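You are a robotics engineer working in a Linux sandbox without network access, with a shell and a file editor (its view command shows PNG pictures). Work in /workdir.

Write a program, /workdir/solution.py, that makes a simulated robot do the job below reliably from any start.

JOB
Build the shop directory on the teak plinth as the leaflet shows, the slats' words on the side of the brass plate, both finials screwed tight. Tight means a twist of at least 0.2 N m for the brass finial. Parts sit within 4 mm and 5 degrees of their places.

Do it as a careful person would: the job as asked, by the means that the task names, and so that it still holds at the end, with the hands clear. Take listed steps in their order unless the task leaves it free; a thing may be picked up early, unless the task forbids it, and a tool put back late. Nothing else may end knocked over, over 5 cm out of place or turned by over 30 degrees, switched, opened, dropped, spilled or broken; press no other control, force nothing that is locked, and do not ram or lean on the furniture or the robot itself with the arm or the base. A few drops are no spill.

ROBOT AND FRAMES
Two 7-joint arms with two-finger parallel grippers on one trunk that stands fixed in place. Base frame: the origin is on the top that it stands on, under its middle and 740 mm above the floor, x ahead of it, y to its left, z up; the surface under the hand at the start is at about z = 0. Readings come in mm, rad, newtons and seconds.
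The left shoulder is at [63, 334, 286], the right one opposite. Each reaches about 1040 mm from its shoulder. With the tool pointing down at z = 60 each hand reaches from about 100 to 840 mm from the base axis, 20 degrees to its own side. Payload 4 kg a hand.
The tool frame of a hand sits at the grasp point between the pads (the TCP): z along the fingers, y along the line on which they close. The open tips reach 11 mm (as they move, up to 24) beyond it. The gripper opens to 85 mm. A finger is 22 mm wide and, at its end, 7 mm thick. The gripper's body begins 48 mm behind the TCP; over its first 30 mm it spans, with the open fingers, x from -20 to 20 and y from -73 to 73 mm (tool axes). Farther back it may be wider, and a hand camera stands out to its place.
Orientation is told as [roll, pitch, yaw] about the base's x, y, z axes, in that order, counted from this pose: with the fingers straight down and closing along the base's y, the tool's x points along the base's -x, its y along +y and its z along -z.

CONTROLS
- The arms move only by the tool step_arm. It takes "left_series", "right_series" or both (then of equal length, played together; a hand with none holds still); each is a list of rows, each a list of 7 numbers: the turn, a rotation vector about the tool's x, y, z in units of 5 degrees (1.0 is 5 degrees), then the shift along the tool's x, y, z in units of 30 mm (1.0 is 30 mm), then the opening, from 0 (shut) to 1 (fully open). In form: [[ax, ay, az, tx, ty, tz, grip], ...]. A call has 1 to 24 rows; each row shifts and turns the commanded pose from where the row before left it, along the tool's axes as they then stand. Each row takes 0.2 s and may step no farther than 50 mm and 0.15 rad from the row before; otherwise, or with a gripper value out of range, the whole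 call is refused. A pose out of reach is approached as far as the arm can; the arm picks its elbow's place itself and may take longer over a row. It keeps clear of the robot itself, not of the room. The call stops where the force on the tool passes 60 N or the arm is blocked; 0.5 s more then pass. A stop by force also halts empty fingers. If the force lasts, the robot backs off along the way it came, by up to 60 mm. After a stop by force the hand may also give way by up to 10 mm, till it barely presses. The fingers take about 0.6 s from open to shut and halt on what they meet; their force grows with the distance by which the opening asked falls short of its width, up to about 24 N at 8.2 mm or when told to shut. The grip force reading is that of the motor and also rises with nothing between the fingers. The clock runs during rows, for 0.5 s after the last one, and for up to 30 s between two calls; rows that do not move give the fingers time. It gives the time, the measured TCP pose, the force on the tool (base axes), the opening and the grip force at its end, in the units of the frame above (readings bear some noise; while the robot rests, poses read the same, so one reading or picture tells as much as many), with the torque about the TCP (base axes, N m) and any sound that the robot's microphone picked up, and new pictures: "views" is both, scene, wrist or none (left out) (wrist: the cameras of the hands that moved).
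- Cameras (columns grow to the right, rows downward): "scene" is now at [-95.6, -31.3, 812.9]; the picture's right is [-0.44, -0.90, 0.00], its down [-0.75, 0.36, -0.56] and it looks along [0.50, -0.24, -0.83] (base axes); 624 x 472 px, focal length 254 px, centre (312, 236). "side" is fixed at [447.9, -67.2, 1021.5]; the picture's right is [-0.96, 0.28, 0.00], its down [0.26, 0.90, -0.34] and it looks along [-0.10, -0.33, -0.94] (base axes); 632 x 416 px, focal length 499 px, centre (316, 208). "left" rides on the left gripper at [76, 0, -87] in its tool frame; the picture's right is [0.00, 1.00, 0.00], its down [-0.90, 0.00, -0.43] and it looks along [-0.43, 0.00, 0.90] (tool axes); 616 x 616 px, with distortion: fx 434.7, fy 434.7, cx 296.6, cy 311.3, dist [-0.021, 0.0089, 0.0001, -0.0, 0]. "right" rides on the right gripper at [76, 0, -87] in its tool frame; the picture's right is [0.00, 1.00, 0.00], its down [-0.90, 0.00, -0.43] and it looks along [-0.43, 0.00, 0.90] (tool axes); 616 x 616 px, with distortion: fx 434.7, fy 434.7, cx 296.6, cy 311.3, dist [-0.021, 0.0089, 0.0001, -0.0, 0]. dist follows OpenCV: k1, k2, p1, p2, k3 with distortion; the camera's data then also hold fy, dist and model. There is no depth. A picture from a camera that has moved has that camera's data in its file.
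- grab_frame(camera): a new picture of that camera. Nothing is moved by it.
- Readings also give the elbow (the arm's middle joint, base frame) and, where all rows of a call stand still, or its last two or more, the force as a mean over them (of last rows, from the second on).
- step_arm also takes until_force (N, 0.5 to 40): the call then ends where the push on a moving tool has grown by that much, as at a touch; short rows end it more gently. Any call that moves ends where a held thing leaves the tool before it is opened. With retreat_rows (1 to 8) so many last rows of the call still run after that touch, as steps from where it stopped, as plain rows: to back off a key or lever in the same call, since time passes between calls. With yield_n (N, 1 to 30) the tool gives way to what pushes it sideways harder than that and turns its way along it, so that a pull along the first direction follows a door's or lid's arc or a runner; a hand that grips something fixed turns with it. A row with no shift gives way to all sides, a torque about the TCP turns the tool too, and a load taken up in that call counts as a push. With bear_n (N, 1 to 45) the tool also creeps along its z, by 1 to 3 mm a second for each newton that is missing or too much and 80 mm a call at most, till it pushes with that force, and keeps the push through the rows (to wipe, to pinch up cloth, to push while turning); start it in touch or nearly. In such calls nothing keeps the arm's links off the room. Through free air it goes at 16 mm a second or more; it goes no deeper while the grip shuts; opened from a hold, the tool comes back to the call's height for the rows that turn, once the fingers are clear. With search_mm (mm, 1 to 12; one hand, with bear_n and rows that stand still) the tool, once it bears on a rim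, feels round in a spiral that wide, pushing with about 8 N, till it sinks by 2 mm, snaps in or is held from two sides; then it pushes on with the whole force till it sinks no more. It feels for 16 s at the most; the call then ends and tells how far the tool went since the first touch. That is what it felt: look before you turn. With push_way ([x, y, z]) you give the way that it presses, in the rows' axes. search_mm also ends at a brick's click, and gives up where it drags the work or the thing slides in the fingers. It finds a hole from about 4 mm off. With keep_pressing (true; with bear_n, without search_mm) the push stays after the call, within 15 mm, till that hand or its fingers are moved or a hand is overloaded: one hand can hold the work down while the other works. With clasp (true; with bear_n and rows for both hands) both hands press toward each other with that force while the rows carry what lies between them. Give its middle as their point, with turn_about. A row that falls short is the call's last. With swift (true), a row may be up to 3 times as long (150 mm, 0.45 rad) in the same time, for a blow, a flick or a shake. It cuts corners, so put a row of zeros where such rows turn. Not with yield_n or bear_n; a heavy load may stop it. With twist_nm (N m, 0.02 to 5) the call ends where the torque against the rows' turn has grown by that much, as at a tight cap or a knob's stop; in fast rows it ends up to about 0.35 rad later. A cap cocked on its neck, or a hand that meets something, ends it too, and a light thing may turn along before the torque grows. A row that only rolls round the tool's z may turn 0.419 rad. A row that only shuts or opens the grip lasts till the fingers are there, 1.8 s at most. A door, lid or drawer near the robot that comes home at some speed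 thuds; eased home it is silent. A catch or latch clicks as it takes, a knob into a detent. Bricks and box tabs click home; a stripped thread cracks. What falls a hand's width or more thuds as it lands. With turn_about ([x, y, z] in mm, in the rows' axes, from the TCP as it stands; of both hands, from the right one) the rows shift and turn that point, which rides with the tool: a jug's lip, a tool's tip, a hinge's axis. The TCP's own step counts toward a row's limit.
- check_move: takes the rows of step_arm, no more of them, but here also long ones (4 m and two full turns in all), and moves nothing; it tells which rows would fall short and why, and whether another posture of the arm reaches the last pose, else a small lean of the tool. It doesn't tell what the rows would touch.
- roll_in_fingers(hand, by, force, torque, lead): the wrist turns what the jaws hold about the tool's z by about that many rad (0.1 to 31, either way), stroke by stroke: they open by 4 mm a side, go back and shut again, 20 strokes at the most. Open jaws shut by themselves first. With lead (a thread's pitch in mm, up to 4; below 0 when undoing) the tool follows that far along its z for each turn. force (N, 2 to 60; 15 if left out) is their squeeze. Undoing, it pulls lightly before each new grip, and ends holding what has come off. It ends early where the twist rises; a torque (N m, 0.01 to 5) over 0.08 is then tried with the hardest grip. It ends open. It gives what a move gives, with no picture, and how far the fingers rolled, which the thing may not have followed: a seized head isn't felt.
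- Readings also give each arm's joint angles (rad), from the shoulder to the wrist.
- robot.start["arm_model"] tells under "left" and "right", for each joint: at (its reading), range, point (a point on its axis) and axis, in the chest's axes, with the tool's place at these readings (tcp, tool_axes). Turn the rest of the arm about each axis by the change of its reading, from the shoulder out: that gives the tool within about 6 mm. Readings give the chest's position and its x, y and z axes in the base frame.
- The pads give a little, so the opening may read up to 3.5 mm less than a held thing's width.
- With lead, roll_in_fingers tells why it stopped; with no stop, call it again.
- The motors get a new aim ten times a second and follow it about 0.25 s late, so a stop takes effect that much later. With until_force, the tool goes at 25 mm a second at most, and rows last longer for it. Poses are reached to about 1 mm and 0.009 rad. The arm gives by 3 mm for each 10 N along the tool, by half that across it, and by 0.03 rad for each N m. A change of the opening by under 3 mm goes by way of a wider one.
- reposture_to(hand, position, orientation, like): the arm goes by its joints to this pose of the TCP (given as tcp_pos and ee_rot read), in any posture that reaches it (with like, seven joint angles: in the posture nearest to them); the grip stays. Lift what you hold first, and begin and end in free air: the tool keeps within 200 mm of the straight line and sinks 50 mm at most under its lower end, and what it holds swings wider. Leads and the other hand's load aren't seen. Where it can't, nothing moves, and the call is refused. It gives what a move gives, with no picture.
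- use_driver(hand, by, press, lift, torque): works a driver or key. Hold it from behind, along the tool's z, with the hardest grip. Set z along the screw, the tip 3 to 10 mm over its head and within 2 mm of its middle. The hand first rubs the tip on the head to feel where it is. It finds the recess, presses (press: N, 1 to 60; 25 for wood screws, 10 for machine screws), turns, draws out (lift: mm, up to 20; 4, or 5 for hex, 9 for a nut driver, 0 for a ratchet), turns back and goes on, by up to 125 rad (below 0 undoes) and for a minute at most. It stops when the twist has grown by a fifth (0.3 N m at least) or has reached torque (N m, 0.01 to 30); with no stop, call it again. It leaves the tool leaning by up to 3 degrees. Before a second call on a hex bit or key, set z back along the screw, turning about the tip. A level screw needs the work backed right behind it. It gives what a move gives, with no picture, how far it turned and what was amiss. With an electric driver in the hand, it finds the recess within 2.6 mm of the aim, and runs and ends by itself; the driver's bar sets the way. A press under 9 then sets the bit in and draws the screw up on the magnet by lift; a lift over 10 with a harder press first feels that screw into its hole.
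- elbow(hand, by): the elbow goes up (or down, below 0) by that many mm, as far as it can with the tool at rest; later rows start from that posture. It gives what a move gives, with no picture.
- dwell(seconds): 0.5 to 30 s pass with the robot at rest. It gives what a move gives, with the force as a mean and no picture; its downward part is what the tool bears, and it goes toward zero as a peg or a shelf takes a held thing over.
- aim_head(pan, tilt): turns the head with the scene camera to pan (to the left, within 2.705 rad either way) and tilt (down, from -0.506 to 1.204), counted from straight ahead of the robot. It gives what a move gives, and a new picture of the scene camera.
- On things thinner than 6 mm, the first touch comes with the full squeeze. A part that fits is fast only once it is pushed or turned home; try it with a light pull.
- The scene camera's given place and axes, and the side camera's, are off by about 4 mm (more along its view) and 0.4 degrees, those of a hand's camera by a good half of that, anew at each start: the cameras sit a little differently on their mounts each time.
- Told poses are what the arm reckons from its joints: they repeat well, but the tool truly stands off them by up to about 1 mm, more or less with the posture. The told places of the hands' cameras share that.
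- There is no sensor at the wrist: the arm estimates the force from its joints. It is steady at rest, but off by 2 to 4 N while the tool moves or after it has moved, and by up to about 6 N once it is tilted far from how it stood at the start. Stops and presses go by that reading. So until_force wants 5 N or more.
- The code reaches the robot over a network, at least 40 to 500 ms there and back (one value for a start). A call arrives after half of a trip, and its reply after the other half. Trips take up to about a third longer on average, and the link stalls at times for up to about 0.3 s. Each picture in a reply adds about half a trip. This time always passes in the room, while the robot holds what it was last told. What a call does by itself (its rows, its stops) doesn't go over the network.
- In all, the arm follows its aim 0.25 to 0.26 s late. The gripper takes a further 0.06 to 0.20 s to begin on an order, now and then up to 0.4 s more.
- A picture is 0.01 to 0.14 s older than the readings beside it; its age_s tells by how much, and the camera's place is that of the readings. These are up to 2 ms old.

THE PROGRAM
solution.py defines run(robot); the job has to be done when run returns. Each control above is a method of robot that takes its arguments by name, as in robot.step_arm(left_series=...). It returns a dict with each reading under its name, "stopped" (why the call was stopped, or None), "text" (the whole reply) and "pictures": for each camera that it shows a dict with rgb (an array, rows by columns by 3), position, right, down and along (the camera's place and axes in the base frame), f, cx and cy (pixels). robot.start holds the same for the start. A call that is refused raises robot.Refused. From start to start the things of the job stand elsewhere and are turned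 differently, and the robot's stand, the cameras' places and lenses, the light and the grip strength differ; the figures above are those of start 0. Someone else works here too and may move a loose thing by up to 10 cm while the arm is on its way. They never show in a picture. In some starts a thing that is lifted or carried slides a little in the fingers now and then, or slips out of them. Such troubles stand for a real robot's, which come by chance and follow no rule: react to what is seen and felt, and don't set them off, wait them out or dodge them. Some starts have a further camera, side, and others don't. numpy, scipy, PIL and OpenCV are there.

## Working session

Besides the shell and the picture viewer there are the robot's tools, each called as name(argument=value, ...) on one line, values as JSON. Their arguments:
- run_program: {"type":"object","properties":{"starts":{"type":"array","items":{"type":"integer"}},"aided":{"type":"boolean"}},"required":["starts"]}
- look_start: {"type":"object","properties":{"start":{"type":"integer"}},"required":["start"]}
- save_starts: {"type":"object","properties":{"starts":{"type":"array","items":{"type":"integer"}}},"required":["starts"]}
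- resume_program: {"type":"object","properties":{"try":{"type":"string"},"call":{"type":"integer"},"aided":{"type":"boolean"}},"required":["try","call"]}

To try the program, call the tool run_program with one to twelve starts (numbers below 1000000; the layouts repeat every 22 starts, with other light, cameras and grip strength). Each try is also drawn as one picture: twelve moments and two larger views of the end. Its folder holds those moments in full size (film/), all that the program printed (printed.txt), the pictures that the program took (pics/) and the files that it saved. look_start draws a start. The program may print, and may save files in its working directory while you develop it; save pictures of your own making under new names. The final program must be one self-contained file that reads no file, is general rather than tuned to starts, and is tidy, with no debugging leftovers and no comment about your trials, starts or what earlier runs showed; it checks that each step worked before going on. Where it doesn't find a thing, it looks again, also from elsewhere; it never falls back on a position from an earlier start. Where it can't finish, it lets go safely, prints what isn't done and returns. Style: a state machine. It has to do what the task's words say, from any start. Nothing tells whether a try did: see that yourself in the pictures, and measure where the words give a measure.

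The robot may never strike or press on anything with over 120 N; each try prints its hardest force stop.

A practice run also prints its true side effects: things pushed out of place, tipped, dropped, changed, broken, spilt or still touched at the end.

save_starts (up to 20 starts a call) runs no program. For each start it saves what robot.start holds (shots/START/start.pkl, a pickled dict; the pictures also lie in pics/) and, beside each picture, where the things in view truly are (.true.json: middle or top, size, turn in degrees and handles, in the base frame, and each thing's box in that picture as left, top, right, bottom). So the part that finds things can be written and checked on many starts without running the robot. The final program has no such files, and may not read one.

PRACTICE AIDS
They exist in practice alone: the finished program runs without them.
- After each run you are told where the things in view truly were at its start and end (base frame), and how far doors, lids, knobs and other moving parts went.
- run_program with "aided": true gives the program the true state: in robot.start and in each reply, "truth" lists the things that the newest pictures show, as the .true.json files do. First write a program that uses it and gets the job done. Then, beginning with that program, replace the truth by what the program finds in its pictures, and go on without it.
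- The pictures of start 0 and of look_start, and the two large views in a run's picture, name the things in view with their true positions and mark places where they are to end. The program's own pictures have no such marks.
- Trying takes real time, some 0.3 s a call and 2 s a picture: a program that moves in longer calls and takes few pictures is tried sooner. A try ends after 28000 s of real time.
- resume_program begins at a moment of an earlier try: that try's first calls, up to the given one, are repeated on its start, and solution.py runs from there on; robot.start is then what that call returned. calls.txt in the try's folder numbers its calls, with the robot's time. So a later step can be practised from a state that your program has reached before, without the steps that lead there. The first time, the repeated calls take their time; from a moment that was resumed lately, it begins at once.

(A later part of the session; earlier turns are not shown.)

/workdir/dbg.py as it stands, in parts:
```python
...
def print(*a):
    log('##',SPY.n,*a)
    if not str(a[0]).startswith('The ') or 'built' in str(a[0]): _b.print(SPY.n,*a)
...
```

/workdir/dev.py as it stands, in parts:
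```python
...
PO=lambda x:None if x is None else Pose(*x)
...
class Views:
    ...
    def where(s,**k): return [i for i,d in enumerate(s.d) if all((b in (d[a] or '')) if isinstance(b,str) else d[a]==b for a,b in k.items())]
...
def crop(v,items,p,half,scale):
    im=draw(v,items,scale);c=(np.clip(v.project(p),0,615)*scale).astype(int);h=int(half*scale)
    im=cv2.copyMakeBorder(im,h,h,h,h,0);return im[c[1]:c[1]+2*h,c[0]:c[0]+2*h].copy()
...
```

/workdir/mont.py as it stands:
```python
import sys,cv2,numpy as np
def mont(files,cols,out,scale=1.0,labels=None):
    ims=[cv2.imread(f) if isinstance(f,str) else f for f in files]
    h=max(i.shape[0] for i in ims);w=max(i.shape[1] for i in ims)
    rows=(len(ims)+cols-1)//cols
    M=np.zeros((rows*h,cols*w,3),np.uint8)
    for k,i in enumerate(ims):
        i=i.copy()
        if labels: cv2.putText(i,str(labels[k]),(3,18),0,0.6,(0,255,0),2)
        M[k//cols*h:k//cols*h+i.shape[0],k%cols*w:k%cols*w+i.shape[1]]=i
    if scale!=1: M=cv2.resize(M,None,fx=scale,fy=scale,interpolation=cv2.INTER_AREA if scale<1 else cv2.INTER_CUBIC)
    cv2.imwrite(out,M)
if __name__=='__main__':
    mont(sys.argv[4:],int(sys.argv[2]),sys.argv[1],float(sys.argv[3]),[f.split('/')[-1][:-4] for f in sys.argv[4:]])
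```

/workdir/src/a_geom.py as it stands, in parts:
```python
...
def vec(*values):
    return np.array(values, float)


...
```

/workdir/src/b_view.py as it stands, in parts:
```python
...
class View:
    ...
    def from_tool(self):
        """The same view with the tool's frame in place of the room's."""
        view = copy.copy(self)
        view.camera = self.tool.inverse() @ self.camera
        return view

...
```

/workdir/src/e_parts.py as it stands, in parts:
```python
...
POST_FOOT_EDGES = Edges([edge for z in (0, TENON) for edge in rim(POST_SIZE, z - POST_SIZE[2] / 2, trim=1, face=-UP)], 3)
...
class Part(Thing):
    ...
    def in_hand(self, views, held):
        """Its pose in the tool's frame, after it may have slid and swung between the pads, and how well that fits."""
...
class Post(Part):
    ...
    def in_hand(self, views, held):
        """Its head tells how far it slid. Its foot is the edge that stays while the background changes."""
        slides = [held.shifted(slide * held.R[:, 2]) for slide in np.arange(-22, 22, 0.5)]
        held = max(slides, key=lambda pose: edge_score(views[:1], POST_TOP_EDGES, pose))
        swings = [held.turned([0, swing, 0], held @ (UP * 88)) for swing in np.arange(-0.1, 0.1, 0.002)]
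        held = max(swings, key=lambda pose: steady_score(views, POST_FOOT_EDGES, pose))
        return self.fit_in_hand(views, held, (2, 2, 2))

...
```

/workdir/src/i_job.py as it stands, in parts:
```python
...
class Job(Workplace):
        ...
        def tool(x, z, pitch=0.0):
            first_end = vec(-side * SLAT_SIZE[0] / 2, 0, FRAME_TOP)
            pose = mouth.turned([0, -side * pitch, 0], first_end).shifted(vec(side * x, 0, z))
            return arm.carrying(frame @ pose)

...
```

```bash
cd /workdir && cat src/e_parts.py
```

```text
# ---------------------------------------------------------------- the parts
# A part's frame has its origin in the middle of its body, with z up and x along its length when it is in place.
# The brass plate and the words face -y. A post's groove faces +x.

SLAT_ORDER = ("blue", "yellow", "green", "white", "red", "black")
PLINTH_SIZE = vec(250, 110, 39)
POST_SIZE = vec(22, 22, 188)
SLAT_SIZE = vec(150, 6, 26)
RAIL_SIZE = vec(200, 28, 14)
FINIAL_SIZE = vec(26.8, 26.8, 24)
RACK_SIZE = vec(250, 110, 17)
HOLDER_SIZE = vec(150, 70, 32)
SOCKET_X, SOCKET_WIDTH, SOCKET_DEPTH = 79.0, 22.7, 30.6
GROOVE_FLOOR, GROOVE_MOUTH = 3.6, 10.0
STUD_X, STUD_LENGTH, TENON = -3.0, 23.0, 30.0
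HOLE_X, HOLE_RADIUS = 82.0, 3.6
DECK = PLINTH_SIZE[2] / 2
FRAME_TOP = DECK + POST_SIZE[2] - SOCKET_DEPTH

UPRIGHT = np.eye(3)
ON_FACE = turn([-math.pi / 2, 0, 0])
ON_END = turn([0, math.pi / 2, 0])
UPSIDE_DOWN = turn([math.pi, 0, 0])
HALF_TURN = turn([0, 0, math.pi])
QUARTER_TURNS = [turn(UP * k * math.pi / 2) for k in range(4)]


def corners(size):
    return box(*[(-side / 2, side / 2) for side in size])


def rim(size, z, x=0.0, trim=0.0, face=UP):
    """The four edges of a level rectangle, shortened by trim at the corners."""
    a, b = size[0] / 2, size[1] / 2
    return ([((x - a + trim, s * b, z), (x + a - trim, s * b, z), face, (0, s, 0)) for s in (-1, 1)]
            + [((x + s * a, trim - b, z), (x + s * a, b - trim, z), face, (s, 0, 0)) for s in (-1, 1)])


def face_rim(size, normal, trim=0.0):
    """The four edges of one face of a box."""
    R = np.round(turn_onto(UP, normal))
    turned = np.abs(R.T) @ size
    return [[R @ np.array(item, float) for item in edge] for edge in rim(turned, turned[2] / 2, trim=trim)]


def uprights(size):
    return [(corner, corner * [1, 1, -1], np.sign(corner) * [1, 0, 0], np.sign(corner) * [0, 1, 0])
            for corner in corners(size)[::2]]


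def circle(radius, z, x=0.0, count=12):
    return np.array([vec(x, 0, z) + radius * direction(2 * math.pi * k / count) for k in range(count)])


def ring(radius, z, x=0.0, face=UP, count=12):
    points = circle(radius, z, x, count)
    return [(a, b, face, unit((a + b) / 2 - vec(x, 0, z))) for a, b in zip(points, np.roll(points, 1, 0))]


def post_top():
    half, mouth = POST_SIZE[0] / 2, GROOVE_MOUTH / 2
    outline = [(half, -mouth), (half, -half), (-half, -half), (-half, half), (half, half), (half, mouth),
               (GROOVE_FLOOR, mouth), (GROOVE_FLOOR, -mouth), (half, -mouth)]
    return [((*a, POST_SIZE[2] / 2), (*b, POST_SIZE[2] / 2), UP) for a, b in zip(outline, outline[1:])]


SOCKET_EDGES = Edges([edge for x in (-SOCKET_X, SOCKET_X) for edge in rim([SOCKET_WIDTH] * 2, DECK, x, trim=1)],
                     4, dark=-1)
PLINTH_OUTLINE = Edges(rim(PLINTH_SIZE, DECK, trim=7), 12)
POST_TOP_EDGES = Edges(post_top(), 3)
POST_FOOT_EDGES = Edges([edge for z in (0, TENON) for edge in rim(POST_SIZE, z - POST_SIZE[2] / 2, trim=1, face=-UP)], 3)
HOLE_EDGES = Edges([edge for x in (-HOLE_X, HOLE_X) for edge in ring(HOLE_RADIUS, RAIL_SIZE[2] / 2, x)])


def steady_score(views, edges, pose, reach=1):
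    """How well most of the views bear out the edges."""
    return float(np.median([edge_score([view], edges, pose, reach) for view in views]))


def mean_colour(views, colour, points):
    values, shown = np.concatenate([view.read(colour, points) for view in views], 1)
    return float((values * shown).sum() / max(shown.sum(), 1))


class Thing:
    """A box-like thing on the table: what it looks like, and where it is believed to be."""

    rests = [(UPRIGHT, 0)]
    twins = [UPRIGHT, HALF_TURN]
    glossy = False
    sure = 0.68

    def __init__(self, name, size, colour):
        """rests lists the ways it can lie, as attitude and floor; twins the turns that leave its looks alike."""
        self.name, self.size, self.colour = name, size, colour
        self.bulk = box(*[np.linspace(-side / 2, side / 2, 2 + int(side / 12)) for side in size])
        self.pose = None

    def contains(self, point):
        return bool(np.all(np.abs(self.pose.inverse() @ point) < self.size / 2 + 3))

    def half_height(self, R):
        return float(-(self.bulk @ R[2]).min())

    def resting(self, place, yaw, attitude, floor=0.0):
        return Pose(at_height(place, floor + self.half_height(attitude)), turn(UP * yaw) @ attitude)

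    def bodies(self, pose):
        """The convex bodies that it is made of, as their corners in the room."""
        return [pose @ corners(self.size)]

    def lit(self, pose):
        """The bodies or faces that are sure to show its colour. The sides of a glossy thing mirror the table."""
        if not self.glossy:
            return self.bodies(pose)
        points = corners(self.size)
        return [pose @ points[points[:, axis] * pose.R[2, axis] > 0] for axis in np.flatnonzero(abs(pose.R[2]) > 0.55)]

    def patch(self, attitude):
        """Length and width of the coloured patch that it makes from above, and its height over the middle."""
        length, width, _ = np.abs(attitude) @ self.size
        return length, max(width, 7), self.half_height(attitude) * (1 if self.glossy else 0.5)

    def focus(self, pose):
        """The point to look at."""
        return np.vstack(self.lit(pose)).mean(0)

    def viewing(self, pose, bearing):
        """The side, slant and distance of two views that tell its pose."""
        extent = np.ptp(self.lit(pose)[0], axis=0).max()
        middle, apart = (heading(pose.R[:, self.size.argmax()]), math.pi / 2) if extent > 60 else (bearing, 0.95)
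        return [(middle + sign * apart, 0.45, 140 + 0.7 * extent) for sign in (-1, 1)]

    def edges(self, pose):
        return Edges(face_rim(self.size, pose.top, trim=0.1 * self.size.min()), 7)

    def freedoms(self, pose, lift=0.0, lean=0.0):
        """How far to shift and turn it about its own axes for like effect; lift and lean weigh the unlevel ones."""
        vertical = pose.top != 0
        levers = np.maximum(np.roll(self.size, 1), np.roll(self.size, 2))
        return np.r_[np.where(vertical, lift, 1.0), np.where(vertical, 1.0, lean) * 2 / levers]

    def moves(self, pose, lift=0.0, lean=0.0):
        steps = 4 * self.freedoms(pose, lift, lean)
        return (np.kron(np.eye(2), pose.R.T) * steps[:, None])[steps > 0]

    def merit(self, views, pose):
        """How well the pictures bear out its edges and colour at a pose, from 0 to 1. Above sure it is taken as seen."""
        if pose.p[2] < self.half_height(pose.R) - 3:
            return 0.0
        return 0.7 * edge_score(views, self.edges(pose), pose) + 0.3 * likeness(views, self, pose)

    def by_colour(self, views, pose, lift=0.0, lean=0.0):
        return climb(functools.partial(evidence, views, self), pose, self.moves(pose, lift, lean))

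    def fits(self, views, guess):
        """Poses near a guess that the pictures suggest, the plainest first."""
        level = guess.levelled()
        yield self.polish(views, level)
        yield self.grounded(views, self.polish(views, level, 1))
        yield self.polish(views, self.by_colour(views, level))
        level = self.by_colour(views, level, 1)
        yield self.grounded(views, self.polish(views, level, 1))
        for start in (guess, level):
            yield self.polish(views, self.by_colour(views, start, 1, 1), 1, 1)

    def refine(self, views, guess):
        """The merit and the pose of the best fit near a guess."""
        best = -1.0, guess
        for pose in self.fits(views, guess):
            if self.merit(views, pose) > best[0] + 0.03:
                best = self.merit(views, pose), pose
            if best[0] > 0.87:
                break
        return best

    def grounded(self, views, pose):
        """Set down on the table, or on another known floor, if it is nearly there."""
        underside = max(0.0, pose.p[2] - self.half_height(pose.R))
        floor = min([0] + [floor for _, floor in self.rests], key=lambda floor: abs(floor - underside))
        if abs(floor - underside) > 3.5:
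            return pose
        return self.polish(views, Pose(at_height(pose.p, floor + self.half_height(pose.R)), pose.R))

    def polish(self, views, pose, lift=0.0, lean=0.0):
        """A pose that is nearly right, drawn onto the edges in the pictures."""
        return fit_edges(views, self.edges(pose), pose, 2 * self.freedoms(pose, lift, lean), (8, 5, 3, 2, 2))[0]

    def adopt(self, pose, hint=None):
        """Believes in that one of the poses which look alike that is nearest to the last."""
        hint = hint or self.pose or pose
        self.pose = min((Pose(pose.p, pose.R @ twin) for twin in self.twins), key=hint.angle_to)


class Plinth(Thing):
    sure = 0.45

    def __init__(self):
        super().__init__("plinth", PLINTH_SIZE, "teak")

    def edges(self, pose):
        return PLINTH_OUTLINE + SOCKET_EDGES

    def fits(self, views, guess):
        yield self.polish(views, guess)
        yield self.polish(views, self.by_colour(views, guess))

    def viewing(self, pose, bearing):
        return [(pose.yaw + side, 0.5, 330) for side in (-math.pi / 2, math.pi / 2)]

    def plate_share(self, views, side):
        """How much brass the middle of a long side shows, beyond what its ends do."""
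        views = [view for view in views if side * (self.pose.inverse() @ view.camera.p)[1] > PLINTH_SIZE[1] / 2 + 20]
        if not views:
            return 0.0
        middle, ends = (self.pose @ box(xs, [side * PLINTH_SIZE[1] / 2], range(-6, 7, 2))
                        for xs in (range(-48, 49, 2), [*range(-110, -70, 2), *range(70, 110, 2)]))
        return max(mean_colour(views, colour, middle) - mean_colour(views, colour, ends)
                   for colour in ("brass", "yellow"))


class Part(Thing):
    """A thing to be fitted: its home in the plinth's frame, and the grasps in its own frame that fit it."""

    halfway_ups = []
    play = vec(3.5, 3.5, 3.5)

    def __init__(self, name, size, colour, home):
        super().__init__(name, size, colour)
        self.home = home
        self.handled = self.fitted = False

    def homes(self):
        return [self.home]

    def sits(self, pose):
        """Whether a pose in the plinth's frame is its home, as far as pictures can tell."""
        return any(np.all(abs(pose.p - home.p) < self.play) and pose.angle_to(home) < 0.07 for home in self.homes())

    def guises(self, pose):
        """Poses that are as good as this one."""
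        return [pose]

    def grasp_cost(self, rank):
        return 0.0

    def width(self, grasp):
        return float(self.size[np.abs(grasp.R[:, 1]).argmax()])

    def in_hand(self, views, held):
        """Its pose in the tool's frame, after it may have slid and swung between the pads, and how well that fits."""
        pose, share = self.fit_in_hand(views, held, (10, 6, 3, 2, 2))
        if share > 0.8:
            return pose, share
        slips = itertools.product(np.arange(-3, 15, 1.5), np.arange(-0.6, 0.6, 0.02))
        trials = [held.turned([0, swing, 0], UP * 17).shifted(UP * slide) for slide, swing in slips]
        trials.sort(key=lambda trial: 0.3 * held.angle_to(trial) - steady_score(views, self.held_edges, trial, 2))
        fits = [self.fit_in_hand(views, trial, (4, 3, 2, 2)) for trial in trials[:6]]
        return max([(pose, share)] + fits, key=lambda fit: fit[1] - 0.3 * held.angle_to(fit[0]))

    def fit_in_hand(self, views, held, reaches):
        across = np.abs(held.R[1]) > 0.9
        sigma = np.r_[np.where(across, 0.3, 2.0), np.where(across, 0.03, 0.004)]
        return fit_edges(views, self.held_edges, held, sigma, reaches)


class Post(Part):
    sure = 0.73
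    glossy = True
    rests = [(UPRIGHT, 6), (ON_END, 0), (ON_END, 30)]
    twins = [UPRIGHT]
    grasps = [tool_down((0, 0, 80), side * math.pi / 2, lean)
              for sides in ((-1, 1), (0, 2)) for lean in (0, 0.13, 0.26) for side in sides]
    held_edges = POST_TOP_EDGES + Edges(uprights(POST_SIZE), 12) + POST_FOOT_EDGES

    def __init__(self, name, side):
        home = Pose((side * SOCKET_X, 0, FRAME_TOP - POST_SIZE[2] / 2), HALF_TURN if side > 0 else UPRIGHT)
        super().__init__(name, POST_SIZE, "white", home)
        self.bulk = np.vstack([self.bulk, circle(3, POST_SIZE[2] / 2 + STUD_LENGTH, STUD_X, 4)])

    def grasp_cost(self, rank):
        return rank // 2

    def half_height(self, R):
        return float(np.abs(R[2]) @ self.size) / 2

    def edges(self, pose):
        return POST_TOP_EDGES if pose.top[2] else super().edges(pose)

    def fits(self, views, guess):
        if not guess.top[2]:
            for pose in super().fits(views, guess):
                yield max((pose @ Pose(R=flip) for flip in (UPRIGHT, UPSIDE_DOWN)),
                          key=functools.partial(self.stud_shows, views))
            return
        for start in (guess, self.by_colour(views, guess), self.by_colour(views, guess, 1)):
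            spins = (self.polish(views, start @ Pose.upright((0, 0, 0), k * math.pi / 6), 1) for k in range(12))
            yield max(spins, key=functools.partial(self.groove_shows, views))

    def in_hand(self, views, held):
        """Its head tells how far it slid. Its foot is the edge that stays while the background changes."""
        slides = [held.shifted(slide * held.R[:, 2]) for slide in np.arange(-22, 22, 0.5)]
        held = max(slides, key=lambda pose: edge_score(views[:1], POST_TOP_EDGES, pose))
        swings = [held.turned([0, swing, 0], held @ (UP * 88)) for swing in np.arange(-0.1, 0.1, 0.002)]
        held = max(swings, key=lambda pose: steady_score(views, POST_FOOT_EDGES, pose))
        return self.fit_in_hand(views, held, (2, 2, 2))

    def stud_shows(self, views, pose):
        stud = pose @ box(range(-5, 6), range(-5, 6), POST_SIZE[2] / 2 + np.arange(8, 20, 2))
        return mean_colour(views, "grey", stud) - mean_colour(views, "bare", stud)

    def groove_shows(self, views, pose):
        notch = pose @ box(np.arange(5.5, 10), np.arange(-3, 4), [POST_SIZE[2] / 2])
        return edge_score(views, POST_TOP_EDGES, pose) - 0.3 * mean_colour(views, "white", notch)


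class Slat(Part):
    glossy = True
    play = vec(9, 3, 3.5)
    rests = [(UPRIGHT, 8), (UPRIGHT, 39), (ON_FACE, 0), (ON_FACE, 34)]
    twins = [UPRIGHT, HALF_TURN, UPSIDE_DOWN, HALF_TURN @ UPSIDE_DOWN]
    grasps = [tool_down((36, 0, 23), 0), tool_down((-36, 0, 23), math.pi)]
    halfway_ups = [turn([-0.42, 0, 0]) @ -UP]
    held_edges = Edges(face_rim(SLAT_SIZE, UP), 3) + Edges(uprights(SLAT_SIZE), 4) + Edges(
        [((x, -3, -13), (x, 3, -13), (x / 75, 0, 0)) for x in (-75, 75)], 3)

    def __init__(self, colour):
        home = Pose((0, 0, DECK + SLAT_SIZE[2] * (SLAT_ORDER.index(colour) + 0.5)))
        super().__init__(colour + " slat", SLAT_SIZE, colour, home)
        self.sure = 0.68 if colour in ("white", "black") else 0.55
        self.read = False

    def viewing(self, pose, bearing):
        if not pose.top[2]:
            return super().viewing(pose, bearing)
        return [(heading(pose.R[:, 1] if self.in_rack(pose) else -pose.R[:, 1]), 0.8, 230), (bearing, 0.2, 220)]

    @staticmethod
    def in_rack(pose):
        return pose.top[2] > 0 and 17 < pose.p[2] < 25

    @staticmethod
    def legible(sight, normal):
        """Whether a face with this normal is seen large enough along a line of sight."""
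        return sight @ normal / norm(sight) ** 2 > 0.0018

    def strokes(self, view, pose):
        """The steps in tone along the left and the right end of the face toward -y, or None for a poor view."""
        x, z = np.meshgrid(np.arange(-62, 62.1, 0.25), np.arange(-2.5 if self.in_rack(pose) else -5, 5.1, 0.25))
        pixels = view.project(pose @ np.stack([x, np.full_like(x, -SLAT_SIZE[1] / 2), z], -1))
        if not self.legible(view.camera.p - pose.p, -pose.R[:, 1]) or view.sample(view.free, pixels).mean() < 0.99:
            return None
        tone = cv2.GaussianBlur(view.sample(view.tone, pixels).mean(2), (0, 0), 1.6)
        steps = tone[:, 4:] - tone[:, :-4]
        return np.array([steps[:, :192], steps[:, -192:]])

    def read_words(self, views):
        """Turns the believed pose so that the words are on its front, the straight-stemmed capitals at the left."""
        for view, flip in itertools.product(views, (UPRIGHT, HALF_TURN)):
            pose = self.pose @ Pose(R=flip)
            steps = self.strokes(view, pose)
            if steps is not None:
                self.read = np.percentile(abs(steps), 92) > 0.09
                left, right = (steps.mean(1) ** 2).mean(1) / (steps ** 2).mean((1, 2))
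                upright = UPRIGHT if left > right else HALF_TURN @ UPSIDE_DOWN
                self.pose = pose @ Pose(R=upright if self.read else HALF_TURN)
                if self.read:
                    return


class Rail(Part):
    sure = 0.6
    rests = [(UPRIGHT, 0), (ON_FACE, 0), (UPRIGHT, 39)]
    twins = [UPRIGHT]
    grasps = [tool_down((0, 0, 19), side) for side in (0, math.pi)]
    halfway_ups = [vec(0, y, z) for y in (-0.79, 0.79) for z in (-0.61, 0.61)]
    held_edges = Edges(face_rim(RAIL_SIZE, UP, trim=4), 8) + HOLE_EDGES

    def __init__(self):
        super().__init__("top rail", RAIL_SIZE, "teak", Pose((0, 0, FRAME_TOP + RAIL_SIZE[2] / 2)))

    def homes(self):
        return [self.home, Pose(self.home.p, HALF_TURN)]

    def edges(self, pose):
        return self.held_edges if pose.top[2] > 0 else super().edges(pose)

    def in_hand(self, views, held):
        """Only its holes tell how far along it the fingers are."""
        held = super().in_hand(views, held)[0]
        slides = [held.shifted(slide * held.R[:, 0]) for slide in np.arange(-10, 10.1, 0.25)]
        return self.fit_in_hand(views, max(slides, key=lambda pose: edge_score(views, HOLE_EDGES, pose)), (2, 2, 2))

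    def adopt(self, pose, hint=None):
        self.pose = Pose(pose.p, pose.R @ UPSIDE_DOWN) if pose.R[2, 2] < 0 else pose


class Finial(Part):
    HEAD = np.vstack([circle(13.4, -5.5), circle(13.4, 7), circle(7, 10.8), [[0, 0, 12]]])
    NECK = np.vstack([circle(8, -12), circle(8, -5.5)])
    NECK_EDGES = Edges(ring(8, -12, face=-UP, count=16) + [edge[:3] for edge in ring(3.5, -12, face=-UP)])
    SPINS = [turn(UP * k * math.pi / 6) for k in range(12)]

    sure = 0.62
    rests = [(UPRIGHT, 0), (UPRIGHT, 39)]
    twins = [UPRIGHT]
    grasps = [tool_down((0, 0, 14.5), k * math.pi / 6) for k in range(12)]
    halfway_ups = [sign * axis for axis in np.eye(3)[:2] for sign in (-1, 1)]
    held_edges = Edges(ring(13.3, 7, count=24) + ring(13.3, -5.5, face=-UP, count=24))

    def __init__(self, name, side):
        home = Pose((side * HOLE_X, 0, FRAME_TOP + RAIL_SIZE[2] + FINIAL_SIZE[2] / 2))
        super().__init__(name, FINIAL_SIZE, "brass", home)
        self.bulk = np.vstack([self.HEAD, self.NECK])
        self.tight = False

    def sits(self, pose):
        return self.tight and norm(pose.p - self.home.p) < 4

    def homes(self):
        return [Pose(self.home.p, spin) for spin in self.SPINS]

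    def guises(self, pose):
        return [Pose(pose.p, pose.R @ spin) for spin in self.SPINS[:3]] if pose.top[2] else [pose]

    def bodies(self, pose):
        return [pose @ self.HEAD, pose @ self.NECK]

    def patch(self, attitude):
        return 22, 22, 0

    def merit(self, views, pose):
        return 0.3 * edge_score(views, self.held_edges, pose) + 0.7 * likeness(views, self, pose)

    def polish(self, views, pose, lift=0.0, lean=0.0):
        return self.by_colour(views, pose, lift, lean)

    def fits(self, views, guess):
        """Its outline tells whether it lies on its side, and the bore in its neck whether it is upside down."""
        middle = self.by_colour(views, Pose(guess.p), 1).p
        attitudes = [UPRIGHT] + [spin @ ON_END for spin in self.SPINS[::2] if self.handled]
        pose = max((self.by_colour(views, Pose(middle, attitude), 1) for attitude in attitudes),
                   key=functools.partial(evidence, views, self))
        if pose.top[2] and self.handled:
            flipped = fit_edges(views, self.held_edges + self.NECK_EDGES, Pose(pose.p, UPSIDE_DOWN), (1, 1, 1, 0, 0, 0))[0]
            pose = flipped if edge_score(views, self.NECK_EDGES, flipped) > 0.68 else pose
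        yield self.grounded(views, pose)

    def in_hand(self, views, held):
        slides = [held.shifted(vec(x, 0, z)) for x in np.arange(-2, 2.5) for z in np.arange(-2, 10)]
        best = max(slides, key=lambda pose: edge_score(views, self.held_edges, pose) - 0.02 * abs(pose.p - held.p)[0])
        return self.fit_in_hand(views, best, (4, 3, 2, 2))
```

```bash
cd /workdir && cat src/c_hand.py src/d_find.py
```

```text
# ---------------------------------------------------------------- the gripper as its camera sees it

FULL_OPENING = 85.2


def box(xs, ys, zs):
    return np.array(list(itertools.product(xs, ys, zs)), float)


def tip_reach(opening):
    """How far the fingertips stand beyond the TCP."""
    return float(np.interp(opening, [0, 22, 45, 65, FULL_OPENING], [24, 23.8, 21.8, 17.8, 10.6]))


def finger_hulls(opening):
    """Convex bodies, in the tool frame, that cover the gripper with a small margin."""
    tip, gap = tip_reach(opening), opening / 2
    hulls = [box([-22, 22], [-40, 40], [-48, -80])]
    for side in (-1, 1):
        hulls.append(box([-12, 12], [side * (gap - 0.8), side * (gap + 8)], [tip + 0.5, tip - 40]))
        hulls.append(box([-9, 9], [side * (gap + 6), side * (gap + 15)], [tip - 4, tip - 45]))
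        hulls.append(np.vstack([box([-20, 20], [side * (gap + 1), side * (gap + 30)], [tip - 38]),
                                box([-20, 20], [side * 3, side * 75], [-75])]))
    return hulls


def pad_edges():
    """The edges of the fully open pads, in the tool frame."""
    segments = []
    for side in (-1, 1):
        face, rubber, back = (side * (FULL_OPENING / 2 + depth) for depth in (0, 1.37, 6.48))
        segments += [((7, face, 10.64), (-7, face, 10.64)),
                     ((-11, face, 4), (-11, face, -19)),
                     ((11, back, 3), (11, back, -25)),
                     ((11, rubber, 6), (11, rubber, -25)),
                     ((8.43, rubber, 10.64), (8.43, back - side * 0.5, 10.64)),
                     ((11, rubber + side * 0.6, -26.9), (11, back - side * 0.5, -26.9))]
    return Edges(segments, 4)


def find_mount(picture):
    """The camera's true place on its hand, from a picture of the open pads, or None."""
    view, pads = View(picture, CAMERA_MOUNT), pad_edges()
    shifts = itertools.product(np.arange(-7.5, 8, 1.5), np.arange(-6, 6.5, 1.0), np.arange(-10, 11, 2.0))
    guesses = sorted((view.tool.nudged(vec(*shift, 0, 0, 0)) for shift in shifts),
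                     key=lambda tool: -edge_score([view], pads, tool, 1.5))
    fits = [fit_edges([view], pads, tool, [3, 3, 3, 0.004, 0.004, 0.004], (5, 3, 2, 2, 2))
            for tool in guesses[:8]]
    tool, share = max(fits, key=lambda fit: fit[1])
    return tool.inverse() @ view.camera if share > 0.85 else None


def find_table_hue(pictures, mount):
    """The hue of the table in front of the trunk, as this camera renders it."""
    spots = box(np.arange(120, 450, 6), np.arange(-480, 0, 6), [0])
    hues = []
    for picture in pictures:
        view = View(picture, mount, FULL_OPENING)
        pixels = view.project(spots)
        hues.append(view.sample(hue_and_level(view.rgb)[0], pixels)[view.sample(view.free, pixels) > 0.99])
    return commonest_hue(np.concatenate(hues), TABLE_HUE, 0.6)


@functools.lru_cache(maxsize=None)
def hand_points(opening):
    """Points on the hand and wrist, in the tool frame, for judging clearances."""
    tip, gap = tip_reach(opening), opening / 2
    points = []
    for side in (-1, 1):
        points += [box([-9, 0, 9], [side * gap, side * (gap + 7)], [tip]),
                   box([-11, 0, 11], [side * gap, side * (gap + 7)], [tip - 5, tip - 14]),
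                   box([-11, 11], [side * gap, side * (gap + 15)], [tip - 24, tip - 36]),
                   box([-20, 0, 20], [side * (gap + 10), side * (gap + 28)], [tip - 48]),
                   box([-20, 0, 20], [side * 12, side * 38, side * max(63, gap + 31)], [-48, -75])]
    points += [box([-51, -35], [-20, 0, 20], [-82, -118]),
               box([62, 80, 98], [-22, 0, 22], [-82, -113]),
               box([87], [-45, 0, 45], [-135, -162])]
    points += [[vec(0, 0, -height) + 46 * direction(k * math.pi / 4) for k in range(8)]
               for height in range(115, 370, 50)]
    return np.vstack(points)


# ---------------------------------------------------------------- finding things by their colour


def level_grid(centre, radius, cell, z):
    steps = np.arange(-round(radius / cell), round(radius / cell) + 1) * cell
    return np.stack(np.meshgrid(centre[0] + steps, centre[1] + steps, [z]), -1)[:, :, 0]


def plan_view(views, colour, grid):
    """A colour's mean over the views at each point of the grid."""
    total, count = np.zeros((2, *grid.shape[:-1]), np.float32)
    for view in views:
        value, shown = view.read(colour, grid)
        total += value * shown
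        count += shown
    return total / np.maximum(count, 1)


def find_patches(views, colour, length, width, z, centre, radius, allowed, count=3):
    """The places and headings on a level where a rectangle of that colour stands out best."""
    cell, border = (5.0, 15.0) if width > 50 else (2.5, 10.0)
    grid = level_grid(centre, radius + length / 2 + border, cell, z)
    image = plan_view(views, colour, grid)
    size, middle = image.shape, (len(image) - 1) / 2
    along, across, strip = (2 * round(side / cell / 2 - 0.4) + 1 for side in (length, width, border))
    best, headings = np.full(size, -1, np.float32), np.zeros(size)
    for yaw in np.arange(0, math.pi, min(0.5, 1.1 * min(width, 25) / length)) if length > width else (0, 0.5, 1):
        spin = cv2.getRotationMatrix2D((middle, middle), math.degrees(yaw), 1)
        level = cv2.warpAffine(image, spin, size)
        sides, ends = cv2.blur(level, (along, strip)), cv2.blur(level, (strip, across))
        score = cv2.blur(level, (along, across)) - 0.4 * sum(
            np.roll(sides, s * ((across + strip) // 2 + 2), 0) + np.roll(ends, s * ((along + strip) // 2 + 2), 1)
            for s in (-1, 1))
        score = cv2.warpAffine(score, spin, size, flags=cv2.WARP_INVERSE_MAP)
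        headings[score > best] = yaw
        best = np.maximum(best, score)
    best[~allowed(grid) | (np.linalg.norm((grid - centre)[..., :2], axis=2) > radius)] = -1
    patches = []
    for _ in range(count):
        row, column = np.unravel_index(best.argmax(), size)
        if best[row, column] > 0.12:
            patches.append((grid[row, column], headings[row, column]))
        cv2.circle(best, (int(column), int(row)), round(max(0.2 * length, 20) / cell), -1, -1)
    return patches


def cover(view, thing, pose, rim_width=0):
    """The pixels that a thing would cover, as masks of those sure and those allowed to show its colour.

    With rim_width the second mask is a rim around the thing. Also returns the masks' window in the picture.
    """
    sure, whole = ([np.clip(view.project(points), -2000, 2000) for points in bodies]
                   for bodies in (thing.lit(pose), thing.bodies(pose)))
    pixels = np.vstack(whole)
    low = np.clip(pixels.min(0) - 2 * rim_width - 1, 0, view.free.shape[::-1]).astype(int)
    high = np.clip(pixels.max(0) + 2 * rim_width + 2, 0, view.free.shape[::-1]).astype(int)
    window = np.s_[low[1]:high[1], low[0]:high[0]]
    masks = np.zeros((2, *view.free[window].shape), np.uint8)
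    if masks.size:
        for mask, outlines in zip(masks, (sure, whole)):
            for outline in outlines:
                cv2.fillConvexPoly(mask, cv2.convexHull(np.round((outline - low) * 16).astype(np.int32)), 1, shift=4)
        if rim_width:
            inner = cv2.dilate(masks[1], np.ones((3, 3), np.uint8), iterations=rim_width)
            masks[1] = cv2.dilate(inner, np.ones((3, 3), np.uint8), iterations=rim_width) - inner
    return masks * view.free[window], window


def evidence(views, thing, pose):
    """Pixels of the right colour that the thing would cover, less those that should have it and do not."""
    total = 0.0
    for view in views:
        (sure, allowed), window = cover(view, thing, pose)
        colour = view.maps[thing.colour][window]
        total += float((sure * (0.7 * colour - 0.4) + 0.3 * allowed * colour).sum())
    return total


def likeness(views, thing, pose):
    """The share of the thing that shows its colour, less the share of its surroundings that does."""
    coloured, area = np.zeros(2), np.full(2, 30.0)
    for view in views:
        masks, window = cover(view, thing, pose, 4)
        coloured += (masks * view.maps[thing.colour][window]).sum((1, 2))
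        area += masks.sum((1, 2))
    return float(coloured / area @ [1, -1])


def climb(merit, pose, moves, rounds=7):
    """Shifts and turns a pose, by shrinking moves in the room's axes, to where its merit is highest."""
    best, chance = merit(pose), np.random.default_rng(0)
    for scale in np.geomspace(1, 0.06, rounds):
        mixed = np.linalg.qr(chance.normal(size=(len(moves),) * 2))[0] @ moves
        for move in np.vstack([moves, mixed]) * scale:
            for sign in (1, -1):
                start = best
                for _ in range(6):
                    trial = pose.turned(sign * move[3:], pose.p).shifted(sign * move[:3])
                    score = merit(trial)
                    if score <= best:
                        break
                    pose, best = trial, score
                if best > start:
                    break
    return pose


def candidates(views, thing, centre, radius, room, rests=None):
    """The poses in which the thing might be resting, the likeliest first."""
    relief, found = room.relief(without=[thing]), []
    for attitude, floor in rests or thing.rests:
        length, width, lift = thing.patch(attitude)
        z = floor + thing.half_height(attitude) + lift
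        allowed = lambda grid: room.could_rest(relief, grid, floor)
        for place, yaw in find_patches(views, thing.colour, length, width, z, centre, radius, allowed):
            pose = thing.resting(place, yaw, attitude, floor)
            pose = climb(functools.partial(evidence, views, thing), pose, thing.moves(pose), 3)
            if not room.taken(thing, pose):
                found.append((likeness(views, thing, pose), pose))
    return [pose for score, pose in sorted(found, key=lambda entry: -entry[0]) if score > 0.12]
```

```bash
cd /workdir && for s in 0 1 2 4 9 28 30 32 37 38 40 43; do echo "--- $s"; awk '/== FIT.*post/{p=1;n=0;print} /== (LOCATE|RECOVER)/{p=0} p&&/load share|plinth|push/{n++; if(n>1&&n<9)print}' runs/021_start$s/log.txt | head -22 | cut -c1-110; done
```

```text
--- 0
== FIT call 42 t=67 cpu=9 first post
   load share 0.90 d [ 0.  -1.1 -2.1] [ 0.4 -0.2 -0.1]
   plinth [ 333.9 -376.8   19.2] y-39.2 t0.0 +z
   push 60 [ 274.  -325.   214.3] short 6.5 F [-0.4 -0.2 -2.1]
   load share 0.83 d [0.  0.8 0.9] [-0.3  0.  -0.1]
   plinth [ 334.  -376.9   19.2] y-39.2 t0.0 +z
   push 71 [ 274.  -326.7  206.8] short -0.1 F [-0.3 -0.7 -2.2]
   push 72 [ 274.  -326.6  184.3] short 6.0 F [1.7 0.7 0.4]
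== FIT call 91 t=130 cpu=11 second post
   load share 0.68 d [-0.9  4.7  0.3] [2.4 0.5 0. ]
   plinth [ 334.  -376.6   18.7] y-39.2 t0.0 +z
   push 110 [ 395.3 -426.8  213.8] short 8.7 F [ 1.3  0.6 -1.6]
   load share 0.95 d [ 0.8 -5.4 -1.6] [-2.5 -0.5 -0.3]
   plinth [ 334.2 -376.3   18.7] y-39.3 t0.0 +z
   push 121 [ 394.5 -426.7  207. ] short 0.3 F [-0.6  0.9 -2.3]
   push 122 [ 395.  -427.1  183.9] short 5.8 F [0.5 1.2 0.3]
--- 1
== FIT call 43 t=69 cpu=9 first post
   load share 0.55 d [-0.1 -1.3  0. ] [-0.8  0.1  0.2]
   plinth [ 134.5 -538.3   19.2] y-80.5 t0.0 +z
   push 63 [ 120.9 -460.3  213.3] short 7.6 F [ 0.7 -0.8 -0.7]
   load share 0.63 d [ 0.4 -2.8  1.2] [-1.1 -0.3  0.1]
   plinth [ 134.5 -538.4   19.2] y-80.5 t0.0 +z
   push 74 [ 121.9 -460.8  213. ] short 8.4 F [ 0.2 -1.2 -1.1]
   load share 0.93 d [-0.6  4.8 -2.1] [1.8 0.4 0. ]
== FIT call 148 t=209 cpu=13 first post
   load share 0.90 d [ 0.3  0.2 -2. ] [ 0.  -0.4  0.1]
   plinth [ 134.5 -538.4   19.2] y-80.4 t0.0 +z
   push 168 [ 120.7 -460.8  207.6] short -0.1 F [ 1.2 -1.8 -0.1]
   push 169 [ 121.1 -460.9  184.1] short 5.0 F [ 0.9 -0.3 -0.4]
== FIT call 190 t=276 cpu=15 second post
   load share 0.84 d [ 0.1  1.1 -2. ] [-0.6 -0.1  0. ]
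   plinth [ 134.3 -537.6   18.9] y-80.4 t0.0 +z
   push 210 [ 149.8 -614.9  207.1] short -0.3 F [ 0.3  0.8 -1.1]
   push 211 [ 149.4 -615.6  183.9] short 5.1 F [ 0.4 -0.1  3. ]
--- 2
== FIT call 44 t=73 cpu=8 first post
   load share 0.93 d [-0.2 -0.7 -1. ] [-0.3  0.1 -0. ]
   plinth [ 321.8 -376.9   19.5] y-25.8 t0.0 +z
   push 62 [ 251.4 -341.5  213.9] short 6.8 F [ 1.  -1.6 -2. ]
   load share 0.92 d [-0.  -0.  -0.1] [ 0.  0. -0.]
   plinth [ 321.7 -376.9   19.5] y-25.7 t0.0 +z
   push 73 [ 250.4 -341.8  207.2] short 0.1 F [ 0.5  0.2 -3. ]
   push 74 [ 250.8 -342.   184.3] short 5.8 F [ 0.1  0.8 -2. ]
== FIT call 94 t=140 cpu=11 second post
   load share 0.90 d [ 0.  -0.9 -1.3] [ 0.2 -0.2  0.1]
   plinth [ 321.1 -376.9   21.5] y-25.5 t0.0 +z
   push 115 [ 391.8 -412.6  213.1] short 3.8 F [0.  0.1 5.2]
   load share 0.58 d [-0.3  2.7 -2.1] [ 3.8  0.3 -0. ]
   plinth [ 320.9 -376.9   22.4] y-25.5 t0.0 +z
   push 126 [ 390.2 -414.9  212.3] short 0.2 F [-0.3  0.3 -2.8]
   push 127 [ 390.6 -415.1  212.3] short 28.8 F [-1.1 -0.3 -0.7]
== FIT call 234 t=337 cpu=17 second post
   load share 0.64 d [-0.   0.9 -3.4] [ 1.8 -0.1  0.1]
   plinth [ 321.3 -376.8   22.2] y-25.4 t0.0 +z
   push 252 [ 391.8 -412.6  213.6] short 1.5 F [ 0.7 -0.9  1.3]
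   load share 0.59 d [-0.6  2.9  1.4] [0.9 0.3 0.1]
   plinth [ 320.8 -377.4   23.2] y-25.7 t0.0 +z
--- 4
== FIT call 43 t=71 cpu=9 first post
   load share 0.92 d [-0.3 -0.8 -1.1] [-0.4  0.2  0.1]
   plinth [ 369.9 -356.4   19.1] y-27.9 t0.0 +z
   push 62 [ 300.5 -319.   207. ] short 0.4 F [-0.7 -1.  -0.2]
   push 63 [ 300.9 -318.8  184.2] short 6.2 F [-1.   1.  -0.3]
== FIT call 82 t=131 cpu=11 second post
   load share 0.95 d [ 0.   0.6 -0.7] [ 0.2 -0.2  0. ]
   plinth [ 369.6 -356.5   19.1] y-27.8 t0.0 +z
   push 102 [ 439.7 -392.4  206.4] short 0.1 F [ 0.1  1.5 -0.4]
   push 103 [ 440.3 -392.6  183.5] short 5.8 F [-0.8  0.5  0.1]
--- 9
== FIT call 44 t=75 cpu=8 first post
   load share 0.79 d [-0.1 -0.4 -1.8] [ 0.4 -0.  -0. ]
   plinth [ 314.6 -363.4   18.9] y-16.1 t0.0 +z
   push 62 [ 239.4 -340.3  207.4] short 0.2 F [ 0.1 -0.9 -1.8]
   push 63 [ 239.7 -340.2  183.9] short 5.3 F [-0.2 -1.7  0.7]
== FIT call 82 t=136 cpu=11 second post
   load share 0.65 d [-0.8  5.1  0.9] [2.4 0.4 0.1]
   plinth [ 315.1 -362.    19.2] y-16.0 t0.0 +z
   push 101 [ 391.4 -382.4  213.5] short 8.6 F [ 0.2  0.5 -1.9]
   load share 0.53 d [-0.2  2.9  1.1] [1. 0. 0.]
   plinth [ 315.2 -361.9   19.3] y-16.0 t0.0 +z
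   push 112 [ 391.7 -380.9  213.5] short 9.5 F [ 0.4  0.7 -2.4]
   load share 0.94 d [ 1.1 -7.9 -1.8] [-3.7 -0.6 -0.1]
== FIT call 183 t=263 cpu=16 second post
   load share 0.56 d [0.4 4.5 0. ] [ 2.4 -0.2 -0. ]
   plinth [ 314.9 -362.1   19.5] y-16.0 t0.0 +z
   push 201 [ 391.8 -383.5  213.8] short 7.7 F [ 0.4 -0.1 -2.6]
   load share 0.44 d [ 0.4  2.6 -0.1] [ 2.1 -0.3 -0.1]
   plinth [ 315.1 -362.    19.3] y-16.0 t0.0 +z
   push 212 [ 391.7 -384.   213.9] short 7.8 F [-0.2  1.3 -2.1]
   load share 0.50 d [ 0.3  1.8 -1.2] [ 1.6 -0.2 -0. ]
== FIT call 321 t=466 cpu=22 second post
--- 28
== FIT call 44 t=82 cpu=8 first post
   load share 0.82 d [-0.4 -0.  -3.1] [-0.   0.3  0.2]
   plinth [ 289.4 -364.6   18.7] y-56.8 t0.0 +z
   push 62 [ 246.8 -298.2  208.6] short 0.3 F [-1.6 -2.7 -2.3]
   push 63 [ 247.6 -298.4  185.9] short 6.2 F [-1.6 -1.  -0.9]
== FIT call 83 t=149 cpu=10 second post
   load share 0.92 d [-0.2  1.5 -2.3] [-0.3  0.1  0. ]
   plinth [ 289.4 -364.3   19.2] y-56.9 t0.0 +z
   push 104 [ 334.3 -429.3  208.3] short 0.4 F [-1.5 -2.  -1.7]
   push 105 [ 334.9 -429.7  183.5] short 4.2 F [-2.9 -1.1  7.9]
--- 30
== FIT call 43 t=71 cpu=8 first post
   load share 0.91 d [ 0.1 -0.6 -2.7] [ 0.1 -0.1  0. ]
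   plinth [ 353.5 -376.7   19.4] y-38.2 t0.0 +z
   push 61 [ 292.  -327.3  209. ] short 0.4 F [-0.3 -1.  -1.3]
   push 62 [ 292.8 -326.9  184.2] short 4.2 F [-0.9 -1.   9.1]
== FIT call 80 t=128 cpu=10 second post
   load share 0.58 d [-0.6  4.  -1.8] [3.  0.3 0.1]
   plinth [ 353.2 -377.9   19.2] y-38.1 t0.0 +z
   push 99 [ 414.8 -427.2  213.1] short 5.5 F [ 0.8  1.1 -1.3]
   load share 0.51 d [-0.5  3.   3.1] [0.1 0.2 0. ]
   plinth [ 353.  -377.9   19.3] y-38.0 t0.0 +z
   push 110 [ 416.6 -424.9  214.9] short 10.2 F [1.2 0.  1. ]
   load share 0.57 d [ 0.1 -1.6 -2.4] [-0.4 -0.  -0. ]
== FIT call 182 t=257 cpu=16 second post
   load share 0.52 d [  0.7  -4.9 -16. ] [-1.3 -0.6 -0.1]
   plinth [ 354.2 -376.3   19.6] y-38.0 t0.0 +z
   push 200 [ 414.1 -428.6  229.1] short 6.9 F [ 0.5  0.1 -2.4]
   load share 0.66 d [-0.4 -5.6 -2.2] [-3.5  0.4  0.1]
   plinth [ 354.3 -376.2   19.1] y-38.0 t0.0 +z
   push 211 [ 414.5 -427.5  229.5] short 5.3 F [ 0.8  1.3 -1.6]
   load share 0.62 d [-0.   0.2  0.2] [-0.   0.   0.1]
== FIT call 281 t=384 cpu=20 second post
--- 32
== FIT call 41 t=71 cpu=9 first post
   load share 0.84 d [-0.  -1.3 -1.8] [ 0.  -0.1  0. ]
   plinth [ 369.1 -368.8   19.6] y-55.0 t0.0 +z
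   push 59 [ 325.2 -302.6  212.4] short 4.5 F [-0.4  0.6 -1.5]
   load share 0.95 d [-0.  -0.2 -0.2] [-0.   0.1  0.1]
   plinth [ 369.1 -368.7   19.7] y-55.0 t0.0 +z
   push 70 [ 325.3 -303.1  209. ] short 0.8 F [-0.2  0.4 -2.4]
   push 71 [ 325.6 -303.   184.3] short 4.7 F [ 1.   0.6 -1.9]
== FIT call 91 t=148 cpu=11 second post
   load share 0.90 d [-0.1  1.6 -2.4] [-0.  -0.1 -0. ]
   plinth [ 368.7 -368.9   19.5] y-55.1 t0.0 +z
   push 112 [ 415.1 -432.8  208.1] short -0.3 F [-1.5  1.  -1.9]
   push 113 [ 415.4 -432.4  184.3] short 4.5 F [-0.5  0.   0.4]
--- 37
== FIT call 42 t=75 cpu=9 first post
   load share 0.88 d [-0.  -0.9 -0.7] [-0.  -0.1 -0.1]
   plinth [ 327.2 -298.4   19. ] y-24.0 t0.0 +z
   push 60 [ 255.8 -265.5  206.2] short -0.0 F [-0.5 -0.2 -3.3]
   push 61 [ 255.6 -265.1  183.3] short 5.7 F [ 0.  -1.  -1.6]
== FIT call 80 t=138 cpu=11 second post
   load share 0.53 d [-0.5  2.8 -3.7] [3.1 0.2 0.1]
   plinth [ 328.1 -297.2   18.4] y-24.1 t0.0 +z
   push 99 [ 399.9 -332.2  213.8] short 5.2 F [-1.7 -0.7 -2.4]
   load share 0.64 d [-0.4  1.9  3.5] [-0.8  0.1  0. ]
   plinth [ 328.  -297.2   18.4] y-24.1 t0.0 +z
   push 110 [ 400.7 -328.4  213.9] short 8.9 F [-0.8 -0.1 -2.8]
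   load share 0.47 d [-0.3  1.8  0.8] [0.6 0.2 0.1]
== FIT call 181 t=277 cpu=15 second post
   load share 0.94 d [-0.  -0.2 -1. ] [-0.2 -0.1 -0.1]
   plinth [ 328.1 -297.3   18.2] y-24.0 t0.0 +z
   push 199 [ 400.  -330.2  205.9] short 0.2 F [-0.3  0.8 -4.3]
   push 200 [ 400.7 -329.9  183.8] short 6.7 F [-1.6  1.2 -3.3]
--- 38
== FIT call 45 t=72 cpu=8 first post
   load share 0.88 d [-0.3 -0.9 -0.8] [-0.5  0.2  0. ]
   plinth [ 357.2 -370.2   19.2] y-32.3 t0.0 +z
   push 63 [ 290.8 -327.4  207.1] short 0.5 F [-0.6 -1.2 -2.4]
   push 64 [ 291.2 -327.1  183.5] short 5.5 F [-1.  -0.9 -0.7]
== FIT call 83 t=128 cpu=11 second post
   load share 0.90 d [ -0.4   2.9 -23.2] [ 0.   0.1 -0. ]
   plinth [ 357.  -370.6   18.9] y-32.3 t0.0 +z
   push 104 [ 425.5 -409.8  228.4] short -0.2 F [-0.5 -1.3 -1.1]
   push 105 [ 426.  -409.8  204.7] short 4.7 F [-2.7 -0.9  9.3]
--- 40
== FIT call 43 t=82 cpu=9 first post
   load share 0.87 d [-0.3 -0.2 -0.2] [-0.2  0.1  0.1]
   plinth [ 291.1 -339.8   19.5] y-45.8 t0.0 +z
   push 61 [ 236.5 -282.9  206.3] short 0.1 F [ 1.6 -0.6 -0.2]
   push 62 [ 236.9 -282.8  183.5] short 5.9 F [-0.5 -0.9  0.6]
== FIT call 82 t=150 cpu=11 second post
   load share 0.87 d [-0.1  0.9 -1.3] [-0.1 -0.1 -0. ]
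   plinth [ 290.8 -340.1   19. ] y-45.7 t0.0 +z
   push 103 [ 346.2 -395.6  206.7] short -0.2 F [-0.2 -0.5 -1.4]
   push 104 [ 346.3 -395.4  183.6] short 5.3 F [-1.1  0.   0.3]
--- 43
== FIT call 44 t=78 cpu=8 first post
   load share 0.94 d [-0.4 -0.6 -1.8] [0.3 0.3 0. ]
   plinth [ 325.7 -345.8   19. ] y-42.4 t0.0 +z
   push 62 [ 268.3 -291.5  207.6] short 0.2 F [ 0.2  0.3 -2.4]
   push 63 [ 268.7 -291.4  184. ] short 5.2 F [-0.1 -0.3 -1.3]
== FIT call 82 t=140 cpu=10 second post
   load share 0.93 d [-0.2  0.9 -5.2] [-0.3  0.1 -0. ]
   plinth [ 325.8 -346.2   19. ] y-42.4 t0.0 +z
   push 103 [ 385.  -398.4  211. ] short 0.3 F [ 0.7  0.4 -2.5]
   push 104 [ 385.7 -398.5  187.2] short 5.1 F [-1.5 -0.4  7.7]
```

```bash
cd /workdir && cat > t22.py <<'E'
from dev import *
rows=[]
for run,part,k in [('021_start0','second post',0),('021_start9','second post',0),('021_start37','second post',0),('021_start1','first post',0),('021_start2','second post',0)]:
    V=Views(run);ids=V.where(load=part,state='FIT')[3*k:3*k+3];vs=V[ids]
    held=PO(vs[0].x['held']);post=Post('p',1)
    h,sh=post.in_hand([v.from_tool() for v in vs],held)
    print(run,ids,sh)
    ims=[]
    for v in vs:
        foot=v.tool@held@vec(0,0,-94)
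        ims.append(crop(v,[],foot,40,4))
    v=vs[2];ims.append(crop(v,[(POST_FOOT_EDGES,v.tool@h)],v.tool@held@vec(0,0,-94),40,4))
    rows.append(np.hstack(ims))
cv2.imwrite('tmp/a.png',np.vstack(rows))
E
python t22.py
```

```text
021_start0 [22, 23, 24] 0.6794871794871795
021_start9 [19, 20, 21] 0.6474358974358975
021_start37 [19, 20, 21] 0.532051282051282
021_start1 [11, 12, 13] 0.5512820512820513
021_start2 [22, 23, 24] 0.8954248366013072
```

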